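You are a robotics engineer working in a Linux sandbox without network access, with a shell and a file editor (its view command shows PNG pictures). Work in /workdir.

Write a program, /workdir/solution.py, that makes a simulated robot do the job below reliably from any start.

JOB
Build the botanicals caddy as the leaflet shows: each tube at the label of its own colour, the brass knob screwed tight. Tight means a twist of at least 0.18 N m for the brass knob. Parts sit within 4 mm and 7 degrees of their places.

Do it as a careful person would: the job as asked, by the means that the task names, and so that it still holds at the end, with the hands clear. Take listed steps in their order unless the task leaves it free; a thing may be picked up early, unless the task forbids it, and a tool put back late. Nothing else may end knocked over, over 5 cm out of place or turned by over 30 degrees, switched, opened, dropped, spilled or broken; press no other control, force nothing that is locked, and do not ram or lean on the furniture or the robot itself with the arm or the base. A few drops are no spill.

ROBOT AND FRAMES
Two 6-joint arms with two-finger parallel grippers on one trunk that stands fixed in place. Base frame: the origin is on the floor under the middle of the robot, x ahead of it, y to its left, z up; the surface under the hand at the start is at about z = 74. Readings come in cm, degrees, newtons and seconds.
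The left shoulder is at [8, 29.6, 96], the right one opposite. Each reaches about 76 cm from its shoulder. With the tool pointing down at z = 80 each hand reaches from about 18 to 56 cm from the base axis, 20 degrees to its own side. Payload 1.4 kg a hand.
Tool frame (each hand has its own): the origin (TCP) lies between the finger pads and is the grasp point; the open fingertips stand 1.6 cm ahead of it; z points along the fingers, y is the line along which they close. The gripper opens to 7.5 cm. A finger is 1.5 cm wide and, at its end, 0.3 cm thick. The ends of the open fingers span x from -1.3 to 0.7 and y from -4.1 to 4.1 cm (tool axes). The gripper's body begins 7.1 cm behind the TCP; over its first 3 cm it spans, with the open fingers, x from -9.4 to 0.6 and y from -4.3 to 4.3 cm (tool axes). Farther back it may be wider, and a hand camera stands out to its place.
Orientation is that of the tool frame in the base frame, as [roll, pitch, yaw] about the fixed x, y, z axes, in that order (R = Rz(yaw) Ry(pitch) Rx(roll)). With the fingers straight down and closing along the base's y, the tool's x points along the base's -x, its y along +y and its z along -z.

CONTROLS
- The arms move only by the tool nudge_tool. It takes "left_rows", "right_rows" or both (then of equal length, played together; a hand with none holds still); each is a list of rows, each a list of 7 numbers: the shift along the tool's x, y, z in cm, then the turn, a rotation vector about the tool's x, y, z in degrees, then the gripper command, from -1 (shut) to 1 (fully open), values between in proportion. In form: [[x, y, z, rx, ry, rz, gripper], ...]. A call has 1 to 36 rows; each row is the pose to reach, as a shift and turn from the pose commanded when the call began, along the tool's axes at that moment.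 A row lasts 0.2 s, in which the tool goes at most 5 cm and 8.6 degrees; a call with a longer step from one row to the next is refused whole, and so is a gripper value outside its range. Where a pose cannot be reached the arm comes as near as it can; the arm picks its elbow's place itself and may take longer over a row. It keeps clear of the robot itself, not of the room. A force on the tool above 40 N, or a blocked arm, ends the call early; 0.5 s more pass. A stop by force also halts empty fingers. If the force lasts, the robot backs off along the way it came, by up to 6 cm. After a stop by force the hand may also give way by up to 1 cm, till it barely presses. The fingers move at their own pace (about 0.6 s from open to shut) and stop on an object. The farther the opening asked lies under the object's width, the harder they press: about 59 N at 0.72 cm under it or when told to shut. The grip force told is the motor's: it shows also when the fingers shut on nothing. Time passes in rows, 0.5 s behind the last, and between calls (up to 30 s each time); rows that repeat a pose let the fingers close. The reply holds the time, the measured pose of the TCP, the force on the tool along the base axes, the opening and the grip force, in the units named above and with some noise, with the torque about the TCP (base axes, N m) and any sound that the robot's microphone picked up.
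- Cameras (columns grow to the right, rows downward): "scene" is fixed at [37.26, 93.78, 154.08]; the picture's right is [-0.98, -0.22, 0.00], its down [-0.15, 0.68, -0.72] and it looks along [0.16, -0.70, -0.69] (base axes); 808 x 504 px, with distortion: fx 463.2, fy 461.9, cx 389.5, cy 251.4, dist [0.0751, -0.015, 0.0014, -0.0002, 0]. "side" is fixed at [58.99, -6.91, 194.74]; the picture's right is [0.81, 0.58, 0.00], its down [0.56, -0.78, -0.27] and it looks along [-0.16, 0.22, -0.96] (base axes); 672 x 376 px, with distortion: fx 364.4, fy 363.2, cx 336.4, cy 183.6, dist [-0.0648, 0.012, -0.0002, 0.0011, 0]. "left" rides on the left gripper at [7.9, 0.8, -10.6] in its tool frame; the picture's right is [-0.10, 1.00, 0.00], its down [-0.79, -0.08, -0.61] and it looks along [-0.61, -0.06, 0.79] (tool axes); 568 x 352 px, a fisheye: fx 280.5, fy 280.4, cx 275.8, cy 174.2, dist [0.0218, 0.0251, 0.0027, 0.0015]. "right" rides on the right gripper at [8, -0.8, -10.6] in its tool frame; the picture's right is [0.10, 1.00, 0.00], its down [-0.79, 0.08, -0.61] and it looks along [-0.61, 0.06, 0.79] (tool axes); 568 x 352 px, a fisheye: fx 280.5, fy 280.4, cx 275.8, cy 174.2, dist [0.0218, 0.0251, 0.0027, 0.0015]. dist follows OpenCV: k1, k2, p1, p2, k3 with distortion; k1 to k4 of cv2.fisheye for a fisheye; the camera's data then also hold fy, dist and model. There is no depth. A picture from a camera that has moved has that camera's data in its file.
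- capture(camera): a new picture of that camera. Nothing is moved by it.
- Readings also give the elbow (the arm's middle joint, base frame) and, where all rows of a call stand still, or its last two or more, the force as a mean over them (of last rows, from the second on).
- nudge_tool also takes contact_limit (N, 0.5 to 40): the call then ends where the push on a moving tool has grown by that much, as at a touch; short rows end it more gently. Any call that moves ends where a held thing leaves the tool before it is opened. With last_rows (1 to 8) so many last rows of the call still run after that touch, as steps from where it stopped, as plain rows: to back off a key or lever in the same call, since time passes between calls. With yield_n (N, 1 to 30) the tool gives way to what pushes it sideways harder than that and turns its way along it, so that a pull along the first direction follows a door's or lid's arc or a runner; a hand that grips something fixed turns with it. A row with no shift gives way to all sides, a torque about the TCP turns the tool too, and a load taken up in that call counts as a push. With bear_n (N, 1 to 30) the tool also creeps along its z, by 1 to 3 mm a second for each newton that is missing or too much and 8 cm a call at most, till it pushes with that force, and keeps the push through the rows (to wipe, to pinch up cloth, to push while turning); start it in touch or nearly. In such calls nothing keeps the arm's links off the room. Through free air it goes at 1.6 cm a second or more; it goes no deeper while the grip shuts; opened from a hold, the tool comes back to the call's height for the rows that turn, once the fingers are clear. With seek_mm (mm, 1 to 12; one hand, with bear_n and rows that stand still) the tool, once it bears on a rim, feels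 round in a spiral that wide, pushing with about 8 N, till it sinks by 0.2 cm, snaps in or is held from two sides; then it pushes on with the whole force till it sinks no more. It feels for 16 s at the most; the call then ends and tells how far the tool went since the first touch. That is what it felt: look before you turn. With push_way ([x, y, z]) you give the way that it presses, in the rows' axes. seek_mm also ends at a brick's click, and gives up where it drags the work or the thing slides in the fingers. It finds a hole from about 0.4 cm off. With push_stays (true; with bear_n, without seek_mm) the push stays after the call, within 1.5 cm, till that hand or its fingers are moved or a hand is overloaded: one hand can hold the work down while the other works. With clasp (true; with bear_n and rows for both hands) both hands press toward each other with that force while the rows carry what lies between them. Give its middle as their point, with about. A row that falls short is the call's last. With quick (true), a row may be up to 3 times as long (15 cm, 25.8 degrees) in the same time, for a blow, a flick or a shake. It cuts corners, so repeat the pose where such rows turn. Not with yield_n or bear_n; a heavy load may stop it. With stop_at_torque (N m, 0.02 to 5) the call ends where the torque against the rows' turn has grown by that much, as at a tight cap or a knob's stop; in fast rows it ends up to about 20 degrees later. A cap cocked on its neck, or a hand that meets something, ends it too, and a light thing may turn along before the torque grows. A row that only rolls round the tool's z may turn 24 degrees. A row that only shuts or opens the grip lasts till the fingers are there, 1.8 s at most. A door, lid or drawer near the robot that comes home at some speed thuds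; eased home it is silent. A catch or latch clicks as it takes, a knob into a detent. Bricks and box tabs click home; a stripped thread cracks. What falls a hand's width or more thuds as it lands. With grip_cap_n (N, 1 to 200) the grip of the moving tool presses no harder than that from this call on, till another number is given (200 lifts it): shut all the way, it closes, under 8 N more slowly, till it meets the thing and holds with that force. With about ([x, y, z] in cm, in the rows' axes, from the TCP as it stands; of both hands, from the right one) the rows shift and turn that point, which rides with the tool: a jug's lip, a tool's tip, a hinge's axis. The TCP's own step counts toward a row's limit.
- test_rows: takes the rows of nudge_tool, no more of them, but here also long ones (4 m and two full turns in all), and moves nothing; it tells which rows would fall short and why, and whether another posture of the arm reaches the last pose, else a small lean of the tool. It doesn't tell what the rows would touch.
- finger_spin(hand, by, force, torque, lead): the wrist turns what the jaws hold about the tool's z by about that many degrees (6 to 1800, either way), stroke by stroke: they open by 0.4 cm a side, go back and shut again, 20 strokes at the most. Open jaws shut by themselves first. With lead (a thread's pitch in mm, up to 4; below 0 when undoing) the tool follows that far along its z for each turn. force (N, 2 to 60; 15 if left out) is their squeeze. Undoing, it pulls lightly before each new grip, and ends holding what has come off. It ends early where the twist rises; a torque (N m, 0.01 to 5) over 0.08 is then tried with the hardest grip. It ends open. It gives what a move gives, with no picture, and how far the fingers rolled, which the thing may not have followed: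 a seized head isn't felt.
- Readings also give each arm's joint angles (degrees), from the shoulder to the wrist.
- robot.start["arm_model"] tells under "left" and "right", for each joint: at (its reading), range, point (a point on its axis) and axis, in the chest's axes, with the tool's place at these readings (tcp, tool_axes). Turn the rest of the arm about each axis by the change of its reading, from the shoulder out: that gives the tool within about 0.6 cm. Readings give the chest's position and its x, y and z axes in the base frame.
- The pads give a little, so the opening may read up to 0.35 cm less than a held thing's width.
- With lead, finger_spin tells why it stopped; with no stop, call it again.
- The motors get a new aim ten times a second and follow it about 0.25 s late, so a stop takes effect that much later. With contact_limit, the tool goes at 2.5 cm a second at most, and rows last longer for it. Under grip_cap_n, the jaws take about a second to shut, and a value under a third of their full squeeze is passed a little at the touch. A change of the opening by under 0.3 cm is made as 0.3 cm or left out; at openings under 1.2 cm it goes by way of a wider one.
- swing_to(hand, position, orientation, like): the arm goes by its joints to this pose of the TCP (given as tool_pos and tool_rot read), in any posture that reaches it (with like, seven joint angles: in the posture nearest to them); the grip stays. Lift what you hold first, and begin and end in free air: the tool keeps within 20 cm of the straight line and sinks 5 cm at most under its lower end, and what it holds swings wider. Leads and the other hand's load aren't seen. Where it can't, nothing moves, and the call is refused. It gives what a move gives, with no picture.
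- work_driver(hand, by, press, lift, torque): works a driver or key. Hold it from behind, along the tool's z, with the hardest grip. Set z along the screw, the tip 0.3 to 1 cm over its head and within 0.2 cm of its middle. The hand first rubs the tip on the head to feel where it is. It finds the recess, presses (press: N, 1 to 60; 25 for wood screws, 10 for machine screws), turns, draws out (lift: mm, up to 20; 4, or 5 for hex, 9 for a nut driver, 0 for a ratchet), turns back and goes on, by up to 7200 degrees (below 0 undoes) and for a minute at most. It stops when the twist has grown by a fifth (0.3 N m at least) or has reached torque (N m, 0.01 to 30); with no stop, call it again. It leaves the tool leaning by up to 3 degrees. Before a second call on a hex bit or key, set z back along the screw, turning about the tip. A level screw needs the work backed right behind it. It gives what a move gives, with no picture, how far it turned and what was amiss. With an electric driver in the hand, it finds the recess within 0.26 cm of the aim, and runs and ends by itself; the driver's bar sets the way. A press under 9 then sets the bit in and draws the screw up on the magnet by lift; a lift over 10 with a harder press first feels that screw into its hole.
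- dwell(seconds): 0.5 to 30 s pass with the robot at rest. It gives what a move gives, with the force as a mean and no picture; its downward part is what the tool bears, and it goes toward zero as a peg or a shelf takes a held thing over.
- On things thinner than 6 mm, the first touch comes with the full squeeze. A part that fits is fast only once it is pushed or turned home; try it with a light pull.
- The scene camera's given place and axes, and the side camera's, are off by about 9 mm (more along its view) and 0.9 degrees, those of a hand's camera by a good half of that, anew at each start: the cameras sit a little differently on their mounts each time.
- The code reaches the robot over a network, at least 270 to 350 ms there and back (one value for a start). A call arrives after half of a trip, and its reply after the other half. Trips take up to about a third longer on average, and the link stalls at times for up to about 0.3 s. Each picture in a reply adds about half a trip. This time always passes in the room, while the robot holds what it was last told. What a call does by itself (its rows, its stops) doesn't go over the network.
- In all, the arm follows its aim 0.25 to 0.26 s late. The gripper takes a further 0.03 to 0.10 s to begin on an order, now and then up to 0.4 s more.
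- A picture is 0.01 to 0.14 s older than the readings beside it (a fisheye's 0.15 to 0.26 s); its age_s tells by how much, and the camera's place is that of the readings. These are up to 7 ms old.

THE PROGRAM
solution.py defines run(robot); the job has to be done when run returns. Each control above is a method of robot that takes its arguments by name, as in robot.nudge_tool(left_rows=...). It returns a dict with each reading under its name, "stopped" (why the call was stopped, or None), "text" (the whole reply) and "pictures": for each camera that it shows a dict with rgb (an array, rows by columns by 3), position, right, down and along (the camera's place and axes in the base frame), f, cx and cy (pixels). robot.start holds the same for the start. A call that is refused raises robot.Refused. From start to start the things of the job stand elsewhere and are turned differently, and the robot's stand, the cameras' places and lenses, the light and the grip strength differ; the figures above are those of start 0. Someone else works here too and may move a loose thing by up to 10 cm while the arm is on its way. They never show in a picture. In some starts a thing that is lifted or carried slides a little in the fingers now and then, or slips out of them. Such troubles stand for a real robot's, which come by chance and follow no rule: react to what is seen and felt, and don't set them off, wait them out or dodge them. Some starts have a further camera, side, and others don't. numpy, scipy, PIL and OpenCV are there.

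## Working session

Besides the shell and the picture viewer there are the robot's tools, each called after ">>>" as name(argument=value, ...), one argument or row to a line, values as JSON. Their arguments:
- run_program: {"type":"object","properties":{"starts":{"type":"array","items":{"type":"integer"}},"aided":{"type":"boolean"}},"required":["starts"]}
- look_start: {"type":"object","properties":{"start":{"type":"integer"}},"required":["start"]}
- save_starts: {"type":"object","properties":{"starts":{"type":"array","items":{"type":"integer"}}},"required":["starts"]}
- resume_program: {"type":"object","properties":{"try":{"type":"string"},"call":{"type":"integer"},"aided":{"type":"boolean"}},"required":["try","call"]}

Start 0 reads:
t: 0.0
left_tool_pos: [31.4, 24.13, 96.11]
left_tool_rot: [179.6, 0.4, -180.0]
left_force: [0.6, 0.4, 0.6]
left_moment: [-0.03, 0.0, -0.03]
left_width: 7.49
left_finger_force: 0.1
left_joint angles: [11.4, 6.8, 0.0, 101.6, 71.3, 90.5, 11.4]
left_elbow: [11.0, 29.0, 122.19]
right_tool_pos: [28.7, -43.26, 96.08]
right_tool_rot: [-179.4, -0.1, 179.8]
right_force: [-0.2, -0.1, 0.4]
right_moment: [-0.02, 0.0, 0.0]
right_width: 7.49
right_finger_force: 0.0
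right_joint angles: [-25.8, 6.5, 0.0, 102.1, 71.2, 90.5, -25.6]
right_elbow: [10.49, -32.19, 122.19]
chest position: [0.0, 0.0, 95.98]
chest axes: [[1.0, 0.0, 0.0], [0.0, 1.0, 0.0], [0.0, 0.0, 1.0]]
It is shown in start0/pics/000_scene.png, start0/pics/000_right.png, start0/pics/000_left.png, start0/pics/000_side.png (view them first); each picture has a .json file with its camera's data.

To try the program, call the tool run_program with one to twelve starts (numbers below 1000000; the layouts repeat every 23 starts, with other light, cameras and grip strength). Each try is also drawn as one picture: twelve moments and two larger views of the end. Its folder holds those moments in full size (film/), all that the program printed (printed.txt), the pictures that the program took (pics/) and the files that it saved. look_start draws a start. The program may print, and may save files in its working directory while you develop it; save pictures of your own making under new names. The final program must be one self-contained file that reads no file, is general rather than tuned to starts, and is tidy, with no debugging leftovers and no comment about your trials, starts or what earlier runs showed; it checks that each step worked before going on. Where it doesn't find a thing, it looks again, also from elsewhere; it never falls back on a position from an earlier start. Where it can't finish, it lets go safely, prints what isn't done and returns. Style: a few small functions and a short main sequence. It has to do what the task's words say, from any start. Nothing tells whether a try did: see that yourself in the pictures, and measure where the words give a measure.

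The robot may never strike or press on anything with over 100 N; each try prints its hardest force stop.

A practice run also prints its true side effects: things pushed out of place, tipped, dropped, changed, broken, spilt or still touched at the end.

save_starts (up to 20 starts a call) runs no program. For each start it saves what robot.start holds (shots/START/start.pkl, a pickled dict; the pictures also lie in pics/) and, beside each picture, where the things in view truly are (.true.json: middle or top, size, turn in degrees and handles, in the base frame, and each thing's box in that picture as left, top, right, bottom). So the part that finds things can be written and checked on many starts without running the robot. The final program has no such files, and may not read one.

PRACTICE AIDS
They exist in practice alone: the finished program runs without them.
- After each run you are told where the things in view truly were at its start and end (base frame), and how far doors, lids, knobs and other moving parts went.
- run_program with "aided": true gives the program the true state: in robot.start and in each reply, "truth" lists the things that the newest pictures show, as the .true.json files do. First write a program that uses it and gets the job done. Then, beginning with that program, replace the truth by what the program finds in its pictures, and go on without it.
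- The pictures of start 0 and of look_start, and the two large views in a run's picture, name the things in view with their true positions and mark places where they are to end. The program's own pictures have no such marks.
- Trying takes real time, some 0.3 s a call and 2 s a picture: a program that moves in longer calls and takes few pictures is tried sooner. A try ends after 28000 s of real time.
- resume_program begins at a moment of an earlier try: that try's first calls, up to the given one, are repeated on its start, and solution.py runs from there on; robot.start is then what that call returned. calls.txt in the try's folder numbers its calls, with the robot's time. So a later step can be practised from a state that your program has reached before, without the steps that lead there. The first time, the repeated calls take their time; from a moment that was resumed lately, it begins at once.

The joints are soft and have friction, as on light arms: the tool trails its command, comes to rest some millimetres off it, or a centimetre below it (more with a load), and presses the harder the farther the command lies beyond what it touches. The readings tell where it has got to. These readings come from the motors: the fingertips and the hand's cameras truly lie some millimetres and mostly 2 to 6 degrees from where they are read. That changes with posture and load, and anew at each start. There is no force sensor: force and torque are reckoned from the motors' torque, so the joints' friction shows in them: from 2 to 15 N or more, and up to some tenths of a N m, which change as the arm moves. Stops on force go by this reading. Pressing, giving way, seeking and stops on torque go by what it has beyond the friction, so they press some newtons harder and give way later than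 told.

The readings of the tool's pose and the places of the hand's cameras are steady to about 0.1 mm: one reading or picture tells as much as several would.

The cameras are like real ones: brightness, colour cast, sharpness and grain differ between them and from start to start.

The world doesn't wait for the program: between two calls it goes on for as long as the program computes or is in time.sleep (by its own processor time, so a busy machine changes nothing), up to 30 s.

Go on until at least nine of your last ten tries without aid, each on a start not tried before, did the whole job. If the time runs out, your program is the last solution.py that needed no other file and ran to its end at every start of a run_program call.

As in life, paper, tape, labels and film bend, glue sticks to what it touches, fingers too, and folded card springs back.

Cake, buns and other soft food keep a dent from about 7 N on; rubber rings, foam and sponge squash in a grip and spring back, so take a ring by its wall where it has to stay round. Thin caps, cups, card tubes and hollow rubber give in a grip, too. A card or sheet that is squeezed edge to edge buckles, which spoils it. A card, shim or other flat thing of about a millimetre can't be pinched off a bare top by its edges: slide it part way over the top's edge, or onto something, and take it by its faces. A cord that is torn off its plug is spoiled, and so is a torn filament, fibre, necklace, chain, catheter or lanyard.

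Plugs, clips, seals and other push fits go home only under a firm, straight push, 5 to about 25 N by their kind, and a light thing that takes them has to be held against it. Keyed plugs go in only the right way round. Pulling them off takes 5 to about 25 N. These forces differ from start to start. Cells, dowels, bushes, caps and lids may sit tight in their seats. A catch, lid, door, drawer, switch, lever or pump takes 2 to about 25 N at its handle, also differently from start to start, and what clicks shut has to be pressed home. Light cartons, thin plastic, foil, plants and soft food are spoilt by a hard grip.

```bash
cd /workdir; ls -laR . | head -50; cat start0/pics/*.json; nproc; python3 -c "import cv2, scipy, numpy; print(cv2.__version__, scipy.__version__, numpy.__version__)"; python3 --version
```

```text
.:
total 16
drwxr-xr-x  4 agent agent 4096 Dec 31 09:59 .
drwxr-xr-x 22 root  root  4096 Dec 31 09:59 ..
drwxr-xr-x  2 agent agent 4096 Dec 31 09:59 pics
drwxr-xr-x  3 agent agent 4096 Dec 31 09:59 start0

./pics:
total 8
drwxr-xr-x 2 agent agent 4096 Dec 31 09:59 .
drwxr-xr-x 4 agent agent 4096 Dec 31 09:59 ..

./start0:
total 12
drwxr-xr-x 3 agent agent 4096 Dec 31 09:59 .
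drwxr-xr-x 4 agent agent 4096 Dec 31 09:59 ..
drwxr-xr-x 2 agent agent 4096 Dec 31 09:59 pics

./start0/pics:
total 1540
drwxr-xr-x 2 agent agent   4096 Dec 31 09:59 .
drwxr-xr-x 3 agent agent   4096 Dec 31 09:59 ..
-rw-r--r-- 1 agent agent    269 Jan  1  1970 000_left.json
-rw-r--r-- 1 agent agent 311372 Jan  1  1970 000_left.png
-rw-r--r-- 1 agent agent    270 Jan  1  1970 000_right.json
-rw-r--r-- 1 agent agent 285970 Jan  1  1970 000_right.png
-rw-r--r-- 1 agent agent    273 Jan  1  1970 000_scene.json
-rw-r--r-- 1 agent agent 559761 Jan  1  1970 000_scene.png
-rw-r--r-- 1 agent agent    272 Jan  1  1970 000_side.json
-rw-r--r-- 1 agent agent 387070 Jan  1  1970 000_side.png
{"position": [23.4, 24.88, 106.71], "right": [0.0975, 0.9952, 0.008], "down": [0.783, -0.0817, 0.6167], "along": [0.6144, -0.0538, -0.7871], "f": 280.5, "cx": 275.8, "cy": 174.2, "fy": 280.4, "dist": [0.0218, 0.0251, 0.0027, 0.0015], "model": "fisheye", "age_s": 0.238}{"position": [20.74, -43.98, 106.78], "right": [-0.0945, 0.9955, -0.009], "down": [0.788, 0.0803, 0.6105], "along": [0.6085, 0.0506, -0.792], "f": 280.5, "cx": 275.8, "cy": 174.2, "fy": 280.4, "dist": [0.0218, 0.0251, 0.0027, 0.0015], "model": "fisheye", "age_s": 0.208}{"position": [37.26, 93.78, 154.08], "right": [-0.9758, -0.2186, 0.0], "down": [-0.1514, 0.6757, -0.7215], "along": [0.1577, -0.704, -0.6925], "f": 463.2, "cx": 389.5, "cy": 251.4, "fy": 461.9, "dist": [0.0751, -0.015, 0.0014, -0.0002, 0], "model": "radial", "age_s": 0.12}{"position": [58.99, -6.91, 194.74], "right": [0.8146, 0.5801, 0.0], "down": [0.5586, -0.7844, -0.2694], "along": [-0.1563, 0.2194, -0.963], "f": 364.4, "cx": 336.4, "cy": 183.6, "fy": 363.2, "dist": [-0.0648, 0.012, -0.0002, 0.0011, 0], "model": "radial", "age_s": 0.106}2
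4.12.0 1.16.1 2.3.5
Python 3.13.15
```

View /workdir/start0/pics/000_scene.png

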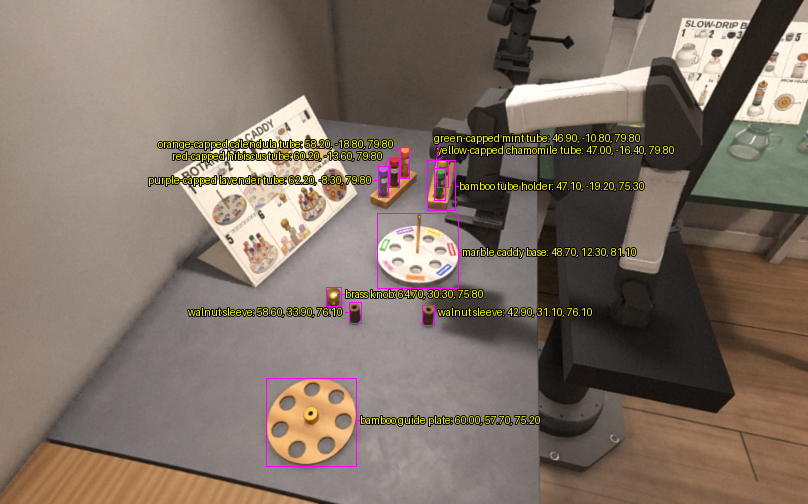

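View /workdir/start0/pics/000_right.png

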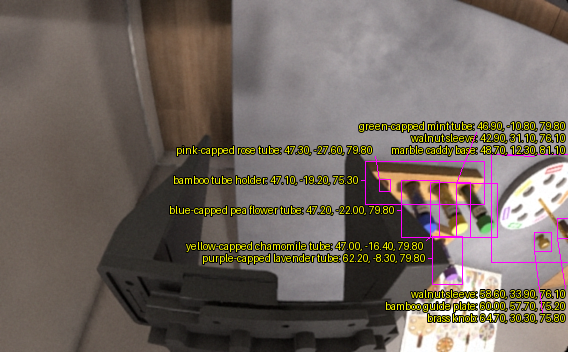

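View /workdir/start0/pics/000_left.png

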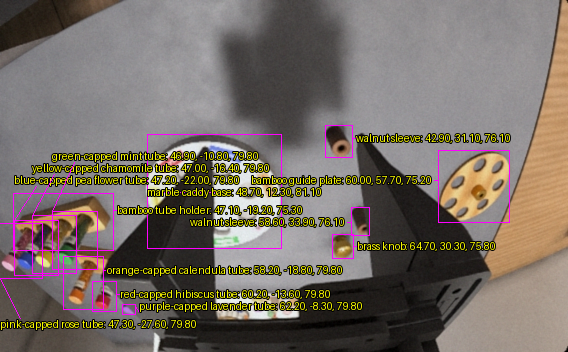

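View /workdir/start0/pics/000_side.png

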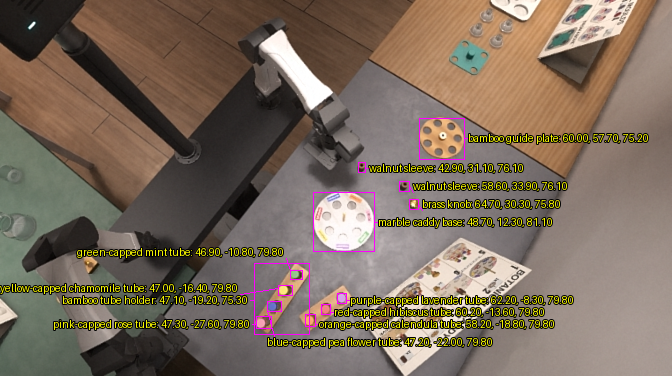

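>>> save_starts(
  starts=[0,1,2,3,4,5,6,7,8,9,10,11,12,13,14,15,16,17,18,19],
)

```text
shots/0: start.pkl, pics/000_scene.true.json, pics/000_right.true.json, pics/000_left.true.json, pics/000_side.true.json
shots/1: start.pkl, pics/000_scene.true.json, pics/000_right.true.json, pics/000_left.true.json, pics/000_side.true.json
shots/2: start.pkl, pics/000_scene.true.json, pics/000_right.true.json, pics/000_left.true.json, pics/000_side.true.json
shots/3: start.pkl, pics/000_scene.true.json, pics/000_right.true.json, pics/000_left.true.json, pics/000_side.true.json
shots/4: start.pkl, pics/000_scene.true.json, pics/000_right.true.json, pics/000_left.true.json, pics/000_side.true.json
shots/5: start.pkl, pics/000_scene.true.json, pics/000_right.true.json, pics/000_left.true.json, pics/000_side.true.json
shots/6: start.pkl, pics/000_scene.true.json, pics/000_right.true.json, pics/000_left.true.json, pics/000_side.true.json
shots/7: start.pkl, pics/000_scene.true.json, pics/000_right.true.json, pics/000_left.true.json, pics/000_side.true.json
shots/8: start.pkl, pics/000_scene.true.json, pics/000_right.true.json, pics/000_left.true.json, pics/000_side.true.json
shots/9: start.pkl, pics/000_scene.true.json, pics/000_right.true.json, pics/000_left.true.json, pics/000_side.true.json
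shots/10: start.pkl, pics/000_scene.true.json, pics/000_right.true.json, pics/000_left.true.json, pics/000_side.true.json
shots/11: start.pkl, pics/000_scene.true.json, pics/000_right.true.json, pics/000_left.true.json, pics/000_side.true.json
shots/12: start.pkl, pics/000_scene.true.json, pics/000_right.true.json, pics/000_left.true.json, pics/000_side.true.json
shots/13: start.pkl, pics/000_scene.true.json, pics/000_right.true.json, pics/000_left.true.json, pics/000_side.true.json
shots/14: start.pkl, pics/000_scene.true.json, pics/000_right.true.json, pics/000_left.true.json, pics/000_side.true.json
shots/15: start.pkl, pics/000_scene.true.json, pics/000_right.true.json, pics/000_left.true.json, pics/000_side.true.json
shots/16: start.pkl, pics/000_scene.true.json, pics/000_right.true.json, pics/000_left.true.json, pics/000_side.true.json
shots/17: start.pkl, pics/000_scene.true.json, pics/000_right.true.json, pics/000_left.true.json, pics/000_side.true.json
shots/18: start.pkl, pics/000_scene.true.json, pics/000_right.true.json, pics/000_left.true.json, pics/000_side.true.json
shots/19: start.pkl, pics/000_scene.true.json, pics/000_right.true.json, pics/000_left.true.json, pics/000_side.true.json
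```

```bash
cd /workdir; ls -R shots/0; python3 -c "
import pickle, json
d=pickle.load(open('shots/0/start.pkl','rb'))
for k,v in d.items():
    if k!='pictures': print(k,':',v)
for k,v in d['pictures'].items():
    print(k,{a:(b if a!='rgb' else b.shape) for a,b in v.items()})
"; for c in scene side left right; do cat shots/0/pics/000_$c.true.json; echo; done
```

```text
shots/0:
pics
start.pkl

shots/0/pics:
000_left.json
000_left.png
000_left.true.json
000_right.json
000_right.png
000_right.true.json
000_scene.json
000_scene.png
000_scene.true.json
000_side.json
000_side.png
000_side.true.json
stopped : None
text : t: 0.0
left_tool_pos: [31.4, 24.13, 96.11]
left_tool_rot: [179.6, 0.4, -180.0]
left_force: [0.6, 0.4, 0.6]
left_moment: [-0.03, 0.0, -0.03]
left_width: 7.49
left_finger_force: 0.1
left_joint angles: [11.4, 6.8, 0.0, 101.6, 71.3, 90.5, 11.4]
left_elbow: [11.0, 29.0, 122.19]
right_tool_pos: [28.7, -43.26, 96.08]
right_tool_rot: [-179.4, -0.1, 179.8]
right_force: [-0.2, -0.1, 0.4]
right_moment: [-0.02, 0.0, 0.0]
right_width: 7.49
right_finger_force: 0.0
right_joint angles: [-25.8, 6.5, 0.0, 102.1, 71.2, 90.5, -25.6]
right_elbow: [10.49, -32.19, 122.19]
chest position: [0.0, 0.0, 95.98]
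chest axes: [[1.0, 0.0, 0.0], [0.0, 1.0, 0.0], [0.0, 0.0, 1.0]]
t : 0.0
left_tool_pos : [31.4, 24.13, 96.11]
left_tool_rot : [179.6, 0.4, -180.0]
left_force : [0.6, 0.4, 0.6]
left_moment : [-0.03, 0.0, -0.03]
left_width : 7.49
left_finger_force : 0.1
left_joint angles : [11.4, 6.8, 0.0, 101.6, 71.3, 90.5, 11.4]
left_elbow : [11.0, 29.0, 122.19]
right_tool_pos : [28.7, -43.26, 96.08]
right_tool_rot : [-179.4, -0.1, 179.8]
right_force : [-0.2, -0.1, 0.4]
right_moment : [-0.02, 0.0, 0.0]
right_width : 7.49
right_finger_force : 0.0
right_joint angles : [-25.8, 6.5, 0.0, 102.1, 71.2, 90.5, -25.6]
right_elbow : [10.49, -32.19, 122.19]
chest position : [0.0, 0.0, 95.98]
chest axes : [[1.0, 0.0, 0.0], [0.0, 1.0, 0.0], [0.0, 0.0, 1.0]]
arm_model : {'left': {'at': [11.41, 6.79, 0.0, 101.63, 71.31, 90.47, 11.38], 'range': [[-148.0, 173.0], [-88.0, 118.0], [0.0, 0.0], [2.0, 175.0], [-88.0, 88.0], [2.0, 178.0], [-118.0, 118.0]], 'point': [[6.0, 30.0, -4.09], [7.96, 29.6, 0.0], [7.96, 29.6, 0.0], [11.02, 28.98, 26.21], [35.66, 24.01, 24.17], [39.57, 23.22, 16.78], [35.72, 24.03, 13.24]], 'axis': [[0.0, 0.0, -1.0], [0.1979, 0.9802, 0.0], [0.0, 0.0, 0.0], [0.1979, 0.9802, 0.0], [0.1979, 0.9802, 0.0], [0.9802, -0.1979, 0.0047], [-0.0062, -0.0071, 1.0]], 'slides': [False, False, False, False, False, False, False], 'tcp': [31.4, 24.13, 0.11], 'tool_axes': [[-1.0, 0.0005, -0.0062], [0.0005, 1.0, 0.0071], [0.0062, 0.0071, -1.0]]}, 'right': {'at': [-25.79, 6.48, 0.0, 102.12, 71.24, 90.54, -25.6], 'range': [[-148.0, 173.0], [-88.0, 118.0], [0.0, 0.0], [2.0, 175.0], [-88.0, 88.0], [2.0, 178.0], [-118.0, 118.0]], 'point': [[6.0, -30.0, -4.09], [7.8, -30.87, 0.0], [7.8, -30.87, 0.0], [10.49, -32.17, 26.23], [33.12, -43.1, 24.1], [36.69, -44.83, 16.71], [33.13, -43.15, 13.17]], 'axis': [[0.0, 0.0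, 1.0], [0.4351, 0.9004, 0.0], [0.0, 0.0, 0.0], [0.4351, 0.9004, 0.0], [0.4351, 0.9004, 0.0], [-0.9004, 0.4351, -0.0027], [-0.0016, -0.0097, -1.0]], 'slides': [False, False, False, False, False, False, False], 'tcp': [28.71, -43.26, 0.08], 'tool_axes': [[-1.0, 0.0033, 0.0016], [0.0033, 0.9999, -0.0097], [-0.0016, -0.0097, -1.0]]}}
scene {'position': array([ 37.26,  93.78, 154.08]), 'right': array([-0.9758, -0.2186,  0.    ]), 'down': array([-0.1514,  0.6757, -0.7215]), 'along': array([ 0.1577, -0.704 , -0.6925]), 'f': 463.2, 'cx': 389.5, 'cy': 251.4, 'fy': 461.9, 'dist': array([ 0.0751, -0.015 ,  0.0014, -0.0002,  0.    ]), 'model': 'radial', 'age_s': 0.12, 'rgb': (504, 808, 3)}
right {'position': array([ 20.74, -43.98, 106.78]), 'right': array([-0.0945,  0.9955, -0.009 ]), 'down': array([0.788 , 0.0803, 0.6105]), 'along': array([ 0.6085,  0.0506, -0.792 ]), 'f': 280.5, 'cx': 275.8, 'cy': 174.2, 'fy': 280.4, 'dist': array([0.0218, 0.0251, 0.0027, 0.0015]), 'model': 'fisheye', 'age_s': 0.208, 'rgb': (352, 568, 3)}
left {'position': array([ 23.4 ,  24.88, 106.71]), 'right': array([0.0975, 0.9952, 0.008 ]), 'down': array([ 0.783 , -0.0817,  0.6167]), 'along': array([ 0.6144, -0.0538, -0.7871]), 'f': 280.5, 'cx': 275.8, 'cy': 174.2, 'fy': 280.4, 'dist': array([0.0218, 0.0251, 0.0027, 0.0015]), 'model': 'fisheye', 'age_s': 0.238, 'rgb': (352, 568, 3)}
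side {'position': array([ 58.99,  -6.91, 194.74]), 'right': array([0.8146, 0.5801, 0.    ]), 'down': array([ 0.5586, -0.7844, -0.2694]), 'along': array([-0.1563,  0.2194, -0.963 ]), 'f': 364.4, 'cx': 336.4, 'cy': 183.6, 'fy': 363.2, 'dist': array([-0.0648,  0.012 , -0.0002,  0.0011,  0.    ]), 'model': 'radial', 'age_s': 0.106, 'rgb': (376, 672, 3)}
{"time_s": 0.0, "things": [{"name": "marble caddy base", "centre": [48.7, 12.3, 81.1], "size": [19.9, 19.9, 14.2], "yaw": -122.0, "tilt": 0, "foot_top_z": [74.0, 88.2], "box": [377, 213, 458, 288]}, {"name": "walnut sleeve", "centre": [42.9, 31.1, 76.1], "size": [2.4, 2.4, 4.2], "yaw": -167.0, "tilt": 0, "foot_top_z": [74.0, 78.2], "box": [422, 305, 434, 325]}, {"name": "walnut sleeve", "centre": [58.6, 33.9, 76.1], "size": [2.4, 2.4, 4.2], "yaw": -139.0, "tilt": 0, "foot_top_z": [74.0, 78.2], "box": [349, 302, 361, 323]}, {"name": "bamboo guide plate", "centre": [60.0, 57.7, 75.2], "size": [16.0, 15.9, 2.4], "yaw": 174.0, "tilt": 0, "foot_top_z": [74.0, 76.4], "box": [266, 378, 356, 466]}, {"name": "blue-capped pea flower tube", "centre": [47.2, -22.0, 79.8], "size": [2.6, 2.6, 10.5], "yaw": -114.0, "tilt": 0, "foot_top_z": [74.6, 85.1]}, {"name": "red-capped hibiscus tube", "centre": [60.2, -13.6, 79.8], "size": [2.6, 2.6, 10.5], "yaw": -127.0, "tilt": 0, "foot_top_z": [74.6, 85.1], "box": [389, 157, 399, 187]}, {"name": "yellow-capped chamomile tube", "centre": [47.0, -16.4, 79.8], "size": [2.6, 2.6, 10.5], "yaw": -96.0, "tilt": 0, "foot_top_z": [74.6, 85.1], "box": [437, 160, 448, 187]}, {"name": "purple-capped lavender tube", "centre": [62.2, -8.3, 79.8], "size": [2.6, 2.6, 10.5], "yaw": -109.0, "tilt": 0, "foot_top_z": [74.6, 85.1], "box": [378, 166, 388, 197]}, {"name": "green-capped mint tube", "centre": [46.9, -10.8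, 79.8], "size": [2.6, 2.6, 10.5], "yaw": -78.0, "tilt": 0, "foot_top_z": [74.6, 85.1], "box": [434, 168, 445, 200]}, {"name": "pink-capped rose tube", "centre": [47.3, -27.6, 79.8], "size": [2.6, 2.6, 10.5], "yaw": -69.0, "tilt": 0, "foot_top_z": [74.6, 85.1]}, {"name": "orange-capped calendula tube", "centre": [58.2, -18.8, 79.8], "size": [2.6, 2.6, 10.5], "yaw": -82.0, "tilt": 0, "foot_top_z": [74.6, 85.1], "box": [400, 147, 409, 178]}, {"name": "brass knob", "centre": [64.7, 30.3, 75.8], "size": [3.2, 3.2, 3.6], "yaw": 163.0, "tilt": 0, "foot_top_z": [74.0, 77.5], "box": [326, 287, 341, 306]}, {"name": "bamboo tube holder", "centre": [47.1, -19.2, 75.3], "size": [22.4, 5.6, 2.6], "yaw": -89.0, "tilt": 0, "foot_top_z": [74.0, 76.6], "box": [427, 160, 455, 210]}]}
{"time_s": 0.0, "things": [{"name": "marble caddy base", "centre": [48.7, 12.3, 81.1], "size": [19.9, 19.9, 14.2], "yaw": -122.0, "tilt": 0, "foot_top_z": [74.0, 88.2], "box": [313, 192, 374, 251]}, {"name": "walnut sleeve", "centre": [42.9, 31.1, 76.1], "size": [2.4, 2.4, 4.2], "yaw": -167.0, "tilt": 0, "foot_top_z": [74.0, 78.2], "box": [358, 162, 365, 172]}, {"name": "walnut sleeve", "centre": [58.6, 33.9, 76.1], "size": [2.4, 2.4, 4.2], "yaw": -139.0, "tilt": 0, "foot_top_z": [74.0, 78.2], "box": [399, 181, 409, 191]}, {"name": "bamboo guide plate", "centre": [60.0, 57.7, 75.2], "size": [16.0, 15.9, 2.4], "yaw": 174.0, "tilt": 0, "foot_top_z": [74.0, 76.4], "box": [419, 118, 464, 159]}, {"name": "blue-capped pea flower tube", "centre": [47.2, -22.0, 79.8], "size": [2.6, 2.6, 10.5], "yaw": -114.0, "tilt": 0, "foot_top_z": [74.6, 85.1], "box": [267, 301, 281, 311]}, {"name": "red-capped hibiscus tube", "centre": [60.2, -13.6, 79.8], "size": [2.6, 2.6, 10.5], "yaw": -127.0, "tilt": 0, "foot_top_z": [74.6, 85.1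], "box": [321, 304, 330, 314]}, {"name": "yellow-capped chamomile tube", "centre": [47.0, -16.4, 79.8], "size": [2.6, 2.6, 10.5], "yaw": -96.0, "tilt": 0, "foot_top_z": [74.6, 85.1], "box": [278, 285, 292, 295]}, {"name": "purple-capped lavender tube", "centre": [62.2, -8.3, 79.8], "size": [2.6, 2.6, 10.5], "yaw": -109.0, "tilt": 0, "foot_top_z": [74.6, 85.1], "box": [337, 293, 346, 303]}, {"name": "green-capped mint tube", "centre": [46.9, -10.8, 79.8], "size": [2.6, 2.6, 10.5], "yaw": -78.0, "tilt": 0, "foot_top_z": [74.6, 85.1], "box": [290, 270, 302, 279]}, {"name": "pink-capped rose tube", "centre": [47.3, -27.6, 79.8], "size": [2.6, 2.6, 10.5], "yaw": -69.0, "tilt": 0, "foot_top_z": [74.6, 85.1], "box": [256, 316, 271, 328]}, {"name": "orange-capped calendula tube", "centre": [58.2, -18.8, 79.8], "size": [2.6, 2.6, 10.5], "yaw": -82.0, "tilt": 0, "foot_top_z": [74.6, 85.1], "box": [305, 314, 315, 326]}, {"name": "brass knob", "centre": [64.7, 30.3, 75.8], "size": [3.2, 3.2, 3.6], "yaw": 163.0, "tilt": 0, "foot_top_z": [74.0, 77.5], "box": [409, 199, 418, 209]}, {"name": "bamboo tube holder", "centre": [47.1, -19.2, 75.3], "size": [22.4, 5.6, 2.6], "yaw": -89.0, "tilt": 0, "foot_top_z": [74.0, 76.6], "box": [254, 263, 309, 334]}]}
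{"time_s": 0.0, "things": [{"name": "marble caddy base", "centre": [48.7, 12.3, 81.1], "size": [19.9, 19.9, 14.2], "yaw": -122.0, "tilt": 0, "foot_top_z": [74.0, 88.2], "box": [147, 134, 281, 248]}, {"name": "walnut sleeve", "centre": [42.9, 31.1, 76.1], "size": [2.4, 2.4, 4.2], "yaw": -167.0, "tilt": 0, "foot_top_z": [74.0, 78.2], "box": [325, 125, 352, 157]}, {"name": "walnut sleeve", "centre": [58.6, 33.9, 76.1], "size": [2.4, 2.4, 4.2], "yaw": -139.0, "tilt": 0, "foot_top_z": [74.0, 78.2], "box": [351, 207, 369, 235]}, {"name": "bamboo guide plate", "centre": [60.0, 57.7, 75.2], "size": [16.0, 15.9, 2.4], "yaw": 174.0, "tilt": 0, "foot_top_z": [74.0, 76.4], "box": [438, 150, 509, 222]}, {"name": "blue-capped pea flower tube", "centre": [47.2, -22.0, 79.8], "size": [2.6, 2.6, 10.5], "yaw": -114.0, "tilt": 0, "foot_top_z": [74.6, 85.1], "box": [14, 220, 58, 275]}, {"name": "red-capped hibiscus tube", "centre": [60.2, -13.6, 79.8], "size": [2.6, 2.6, 10.5], "yaw": -127.0, "tilt": 0, "foot_top_z": [74.6, 85.1], "box": [92, 281, 116, 311]}, {"name": "yellow-capped chamomile tube", "centre": [47.0, -16.4, 79.8], "size": [2.6, 2.6, 10.5], "yaw": -96.0, "tilt": 0, "foot_top_z": [74.6, 85.1], "box": [32, 215, 76, 273]}, {"name": "purple-capped lavender tube", "centre": [62.2, -8.3, 79.8], "size": [2.6, 2.6, 10.5], "yaw": -109.0, "tilt": 0, "foot_top_z": [74.6, 85.1], "box": [122, 304, 135, 314]}, {"name": "green-capped mint tube", "centre": [46.9, -10.8, 79.8], "size": [2.6, 2.6, 10.5], "yaw": -78.0, "tilt": 0, "foot_top_z": [74.6, 85.1], "box": [52, 211, 97, 269]}, {"name": "pink-capped rose tube", "centre": [47.3, -27.6, 79.8], "size": [2.6, 2.6, 10.5], "yaw": -69.0, "tilt": 0, "foot_top_z": [74.6, 85.1], "box": [-2, 223, 42, 278]}, {"name": "orange-capped calendula tube",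 "centre": [58.2, -18.8, 79.8], "size": [2.6, 2.6, 10.5], "yaw": -82.0, "tilt": 0, "foot_top_z": [74.6, 85.1], "box": [63, 256, 103, 309]}, {"name": "brass knob", "centre": [64.7, 30.3, 75.8], "size": [3.2, 3.2, 3.6], "yaw": 163.0, "tilt": 0, "foot_top_z": [74.0, 77.5], "box": [332, 234, 353, 258]}, {"name": "bamboo tube holder", "centre": [47.1, -19.2, 75.3], "size": [22.4, 5.6, 2.6], "yaw": -89.0, "tilt": 0, "foot_top_z": [74.0, 76.6], "box": [13, 193, 113, 250]}]}
{"time_s": 0.0, "things": [{"name": "marble caddy base", "centre": [48.7, 12.3, 81.1], "size": [19.9, 19.9, 14.2], "yaw": -122.0, "tilt": 0, "foot_top_z": [74.0, 88.2], "box": [491, 154, 577, 262]}, {"name": "walnut sleeve", "centre": [42.9, 31.1, 76.1], "size": [2.4, 2.4, 4.2], "yaw": -167.0, "tilt": 0, "foot_top_z": [74.0, 78.2], "box": [589, 175, 609, 196]}, {"name": "walnut sleeve", "centre": [58.6, 33.9, 76.1], "size": [2.4, 2.4, 4.2], "yaw": -139.0, "tilt": 0, "foot_top_z": [74.0, 78.2], "box": [557, 218, 574, 238]}, {"name": "bamboo guide plate", "centre": [60.0, 57.7, 75.2], "size": [16.0, 15.9, 2.4], "yaw": 174.0, "tilt": 0, "foot_top_z": [74.0, 76.4], "box": [576, 206, 618, 243]}, {"name": "blue-capped pea flower tube", "centre": [47.2, -22.0, 79.8], "size": [2.6, 2.6, 10.5], "yaw": -114.0, "tilt": 0, "foot_top_z": [74.6, 85.1], "box": [401, 180, 439, 237]}, {"name": "red-capped hibiscus tube", "centre": [60.2, -13.6, 79.8], "size": [2.6, 2.6, 10.5], "yaw": -127.0, "tilt": 0, "foot_top_z": [74.6, 85.1]}, {"name": "yellow-capped chamomile tube", "centre": [47.0, -16.4, 79.8], "size": [2.6, 2.6, 10.5], "yaw": -96.0, "tilt": 0, "foot_top_z": [74.6, 85.1], "box": [430, 182, 470, 237]}, {"name": "purple-capped lavender tube", "centre": [62.2, -8.3, 79.8], "size": [2.6, 2.6, 10.5], "yaw": -109.0, "tilt":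 0, "foot_top_z": [74.6, 85.1], "box": [432, 236, 462, 284]}, {"name": "green-capped mint tube", "centre": [46.9, -10.8, 79.8], "size": [2.6, 2.6, 10.5], "yaw": -78.0, "tilt": 0, "foot_top_z": [74.6, 85.1], "box": [456, 183, 497, 237]}, {"name": "pink-capped rose tube", "centre": [47.3, -27.6, 79.8], "size": [2.6, 2.6, 10.5], "yaw": -69.0, "tilt": 0, "foot_top_z": [74.6, 85.1], "box": [379, 179, 390, 191]}, {"name": "orange-capped calendula tube", "centre": [58.2, -18.8, 79.8], "size": [2.6, 2.6, 10.5], "yaw": -82.0, "tilt": 0, "foot_top_z": [74.6, 85.1]}, {"name": "brass knob", "centre": [64.7, 30.3, 75.8], "size": [3.2, 3.2, 3.6], "yaw": 163.0, "tilt": 0, "foot_top_z": [74.0, 77.5], "box": [534, 232, 551, 251]}, {"name": "bamboo tube holder", "centre": [47.1, -19.2, 75.3], "size": [22.4, 5.6, 2.6], "yaw": -89.0, "tilt": 0, "foot_top_z": [74.0, 76.6], "box": [365, 161, 484, 204]}]}
```

```bash
cd /workdir; ls; ls shots; mkdir -p tmp; cat > tmp/mont.py <<'E'
import sys, cv2, numpy as np
def mont(ims, cols, out):
    h=max(i.shape[0] for i in ims); w=max(i.shape[1] for i in ims)
    rows=(len(ims)+cols-1)//cols
    M=np.zeros((rows*h,cols*w,3),np.uint8)
    for k,i in enumerate(ims):
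        M[k//cols*h:k//cols*h+i.shape[0],k%cols*w:k%cols*w+i.shape[1]]=i
    cv2.imwrite(out,M)
if __name__=='__main__':
    out=sys.argv[1]; cols=int(sys.argv[2]); s=float(sys.argv[3])
    ims=[]
    for f in sys.argv[4:]:
        i=cv2.imread(f)
        if i is None: continue
        i=cv2.resize(i,None,fx=s,fy=s,interpolation=cv2.INTER_CUBIC if s>1 else cv2.INTER_AREA)
        cv2.putText(i,f[-32:],(3,14),0,0.45,(0,255,255),1)
        ims.append(i)
    mont(ims,cols,out)
E
python3 tmp/mont.py tmp/a.png 2 1 shots/{0,1,2,3,4,5}/pics/000_scene.png
```

```text
pics
shots
start0
0
1
10
11
12
13
14
15
16
17
18
19
2
3
4
5
6
7
8
9
```

View /workdir/tmp/a.png

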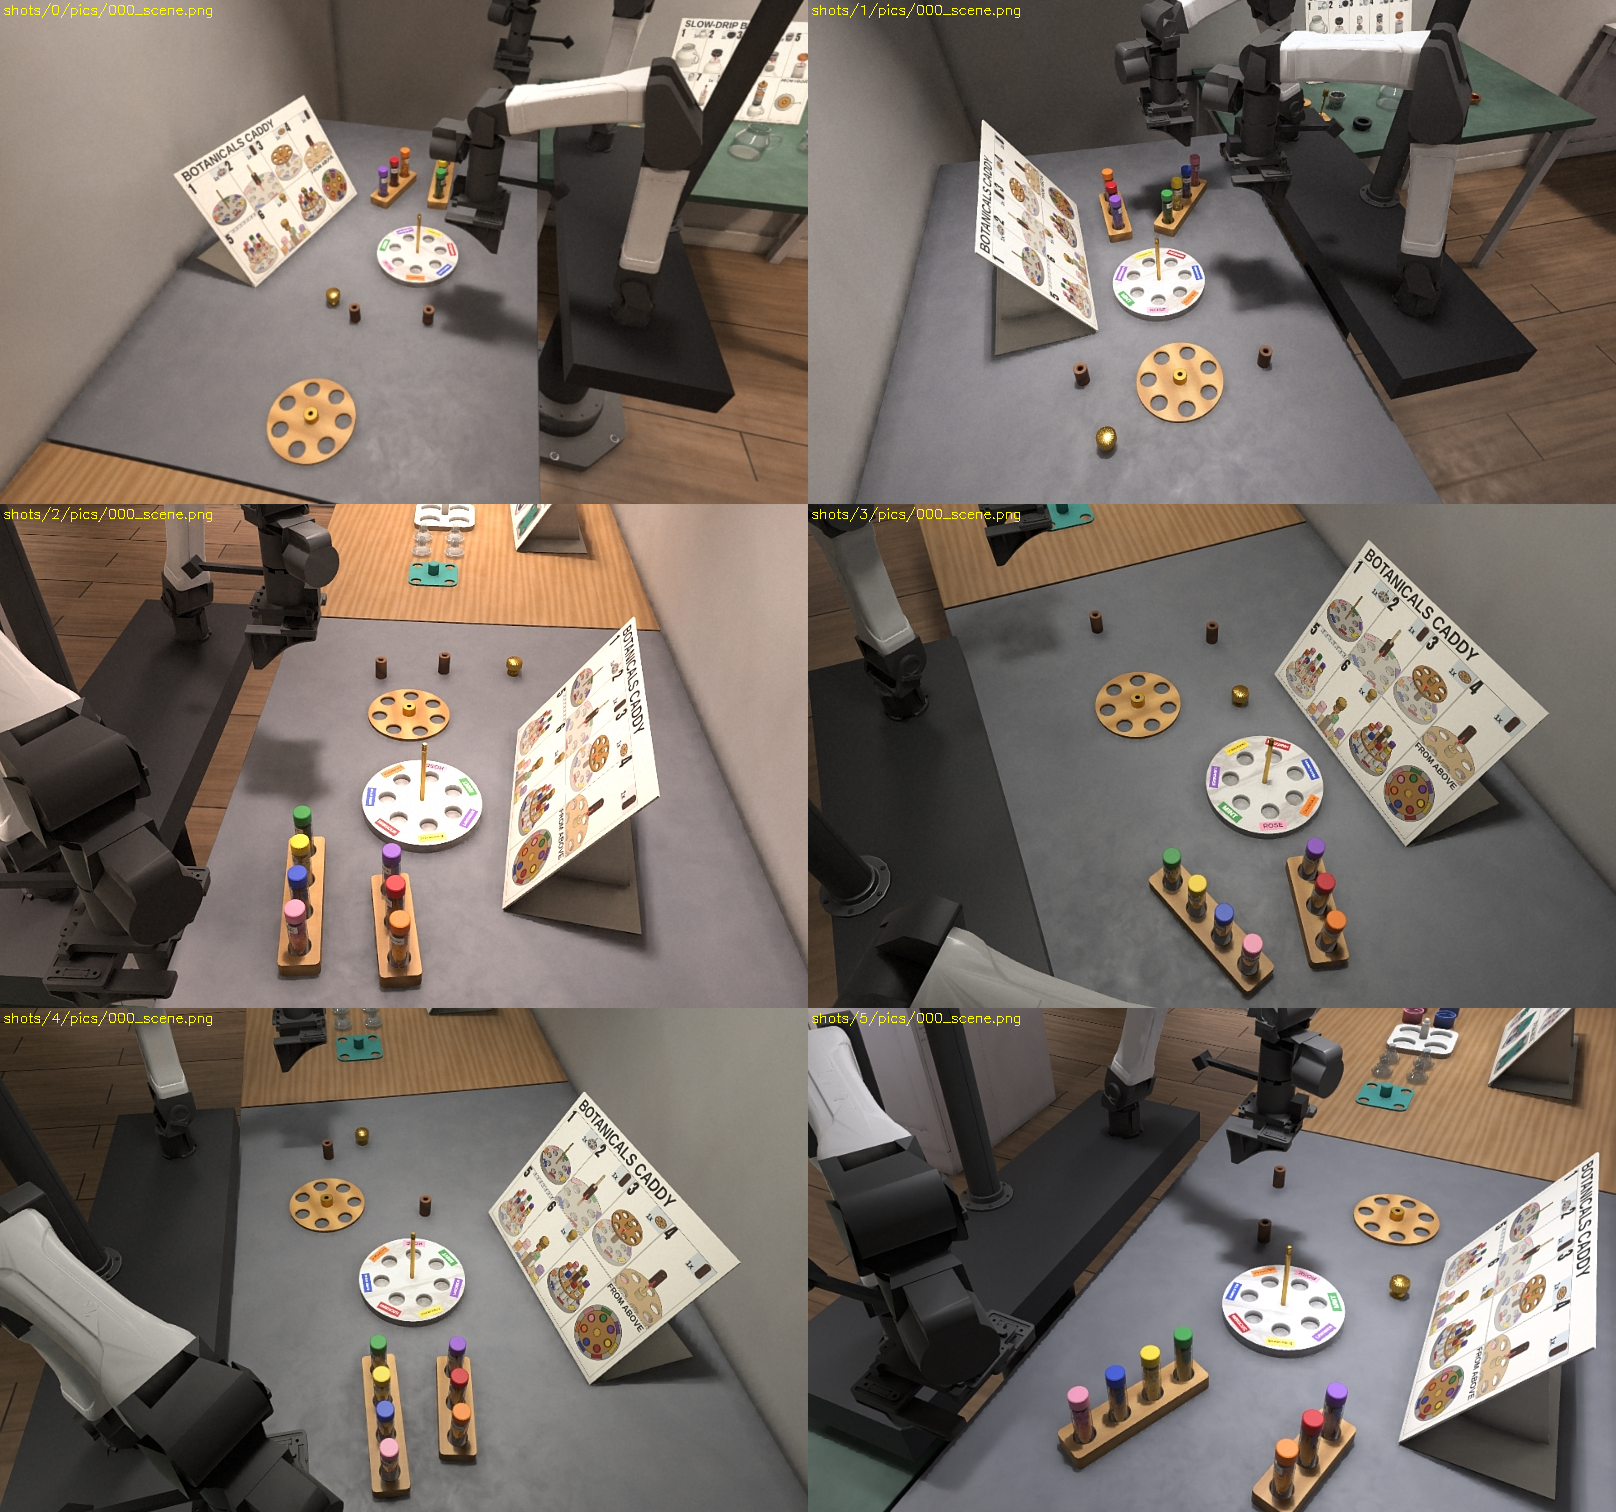

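>>> save_starts(
  starts=[20,21,22,23,24,25,26,27,28,29,30,31,32,33,34,35,36,37,38,39],
)

```text
shots/20: start.pkl, pics/000_scene.true.json, pics/000_right.true.json, pics/000_left.true.json, pics/000_side.true.json
shots/21: start.pkl, pics/000_scene.true.json, pics/000_right.true.json, pics/000_left.true.json, pics/000_side.true.json
shots/22: start.pkl, pics/000_scene.true.json, pics/000_right.true.json, pics/000_left.true.json, pics/000_side.true.json
shots/23: start.pkl, pics/000_scene.true.json, pics/000_right.true.json, pics/000_left.true.json, pics/000_side.true.json
shots/24: start.pkl, pics/000_scene.true.json, pics/000_right.true.json, pics/000_left.true.json, pics/000_side.true.json
shots/25: start.pkl, pics/000_scene.true.json, pics/000_right.true.json, pics/000_left.true.json, pics/000_side.true.json
shots/26: start.pkl, pics/000_scene.true.json, pics/000_right.true.json, pics/000_left.true.json, pics/000_side.true.json
shots/27: start.pkl, pics/000_scene.true.json, pics/000_right.true.json, pics/000_left.true.json, pics/000_side.true.json
shots/28: start.pkl, pics/000_scene.true.json, pics/000_right.true.json, pics/000_left.true.json, pics/000_side.true.json
shots/29: start.pkl, pics/000_scene.true.json, pics/000_right.true.json, pics/000_left.true.json, pics/000_side.true.json
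shots/30: start.pkl, pics/000_scene.true.json, pics/000_right.true.json, pics/000_left.true.json, pics/000_side.true.json
shots/31: start.pkl, pics/000_scene.true.json, pics/000_right.true.json, pics/000_left.true.json, pics/000_side.true.json
shots/32: start.pkl, pics/000_scene.true.json, pics/000_right.true.json, pics/000_left.true.json, pics/000_side.true.json
shots/33: start.pkl, pics/000_scene.true.json, pics/000_right.true.json, pics/000_left.true.json, pics/000_side.true.json
shots/34: start.pkl, pics/000_scene.true.json, pics/000_right.true.json, pics/000_left.true.json, pics/000_side.true.json
shots/35: start.pkl, pics/000_scene.true.json, pics/000_right.true.json, pics/000_left.true.json, pics/000_side.true.json
shots/36: start.pkl, pics/000_scene.true.json, pics/000_right.true.json, pics/000_left.true.json, pics/000_side.true.json
shots/37: start.pkl, pics/000_scene.true.json, pics/000_right.true.json, pics/000_left.true.json, pics/000_side.true.json
shots/38: start.pkl, pics/000_scene.true.json, pics/000_right.true.json, pics/000_left.true.json, pics/000_side.true.json
shots/39: start.pkl, pics/000_scene.true.json, pics/000_right.true.json, pics/000_left.true.json, pics/000_side.true.json
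```

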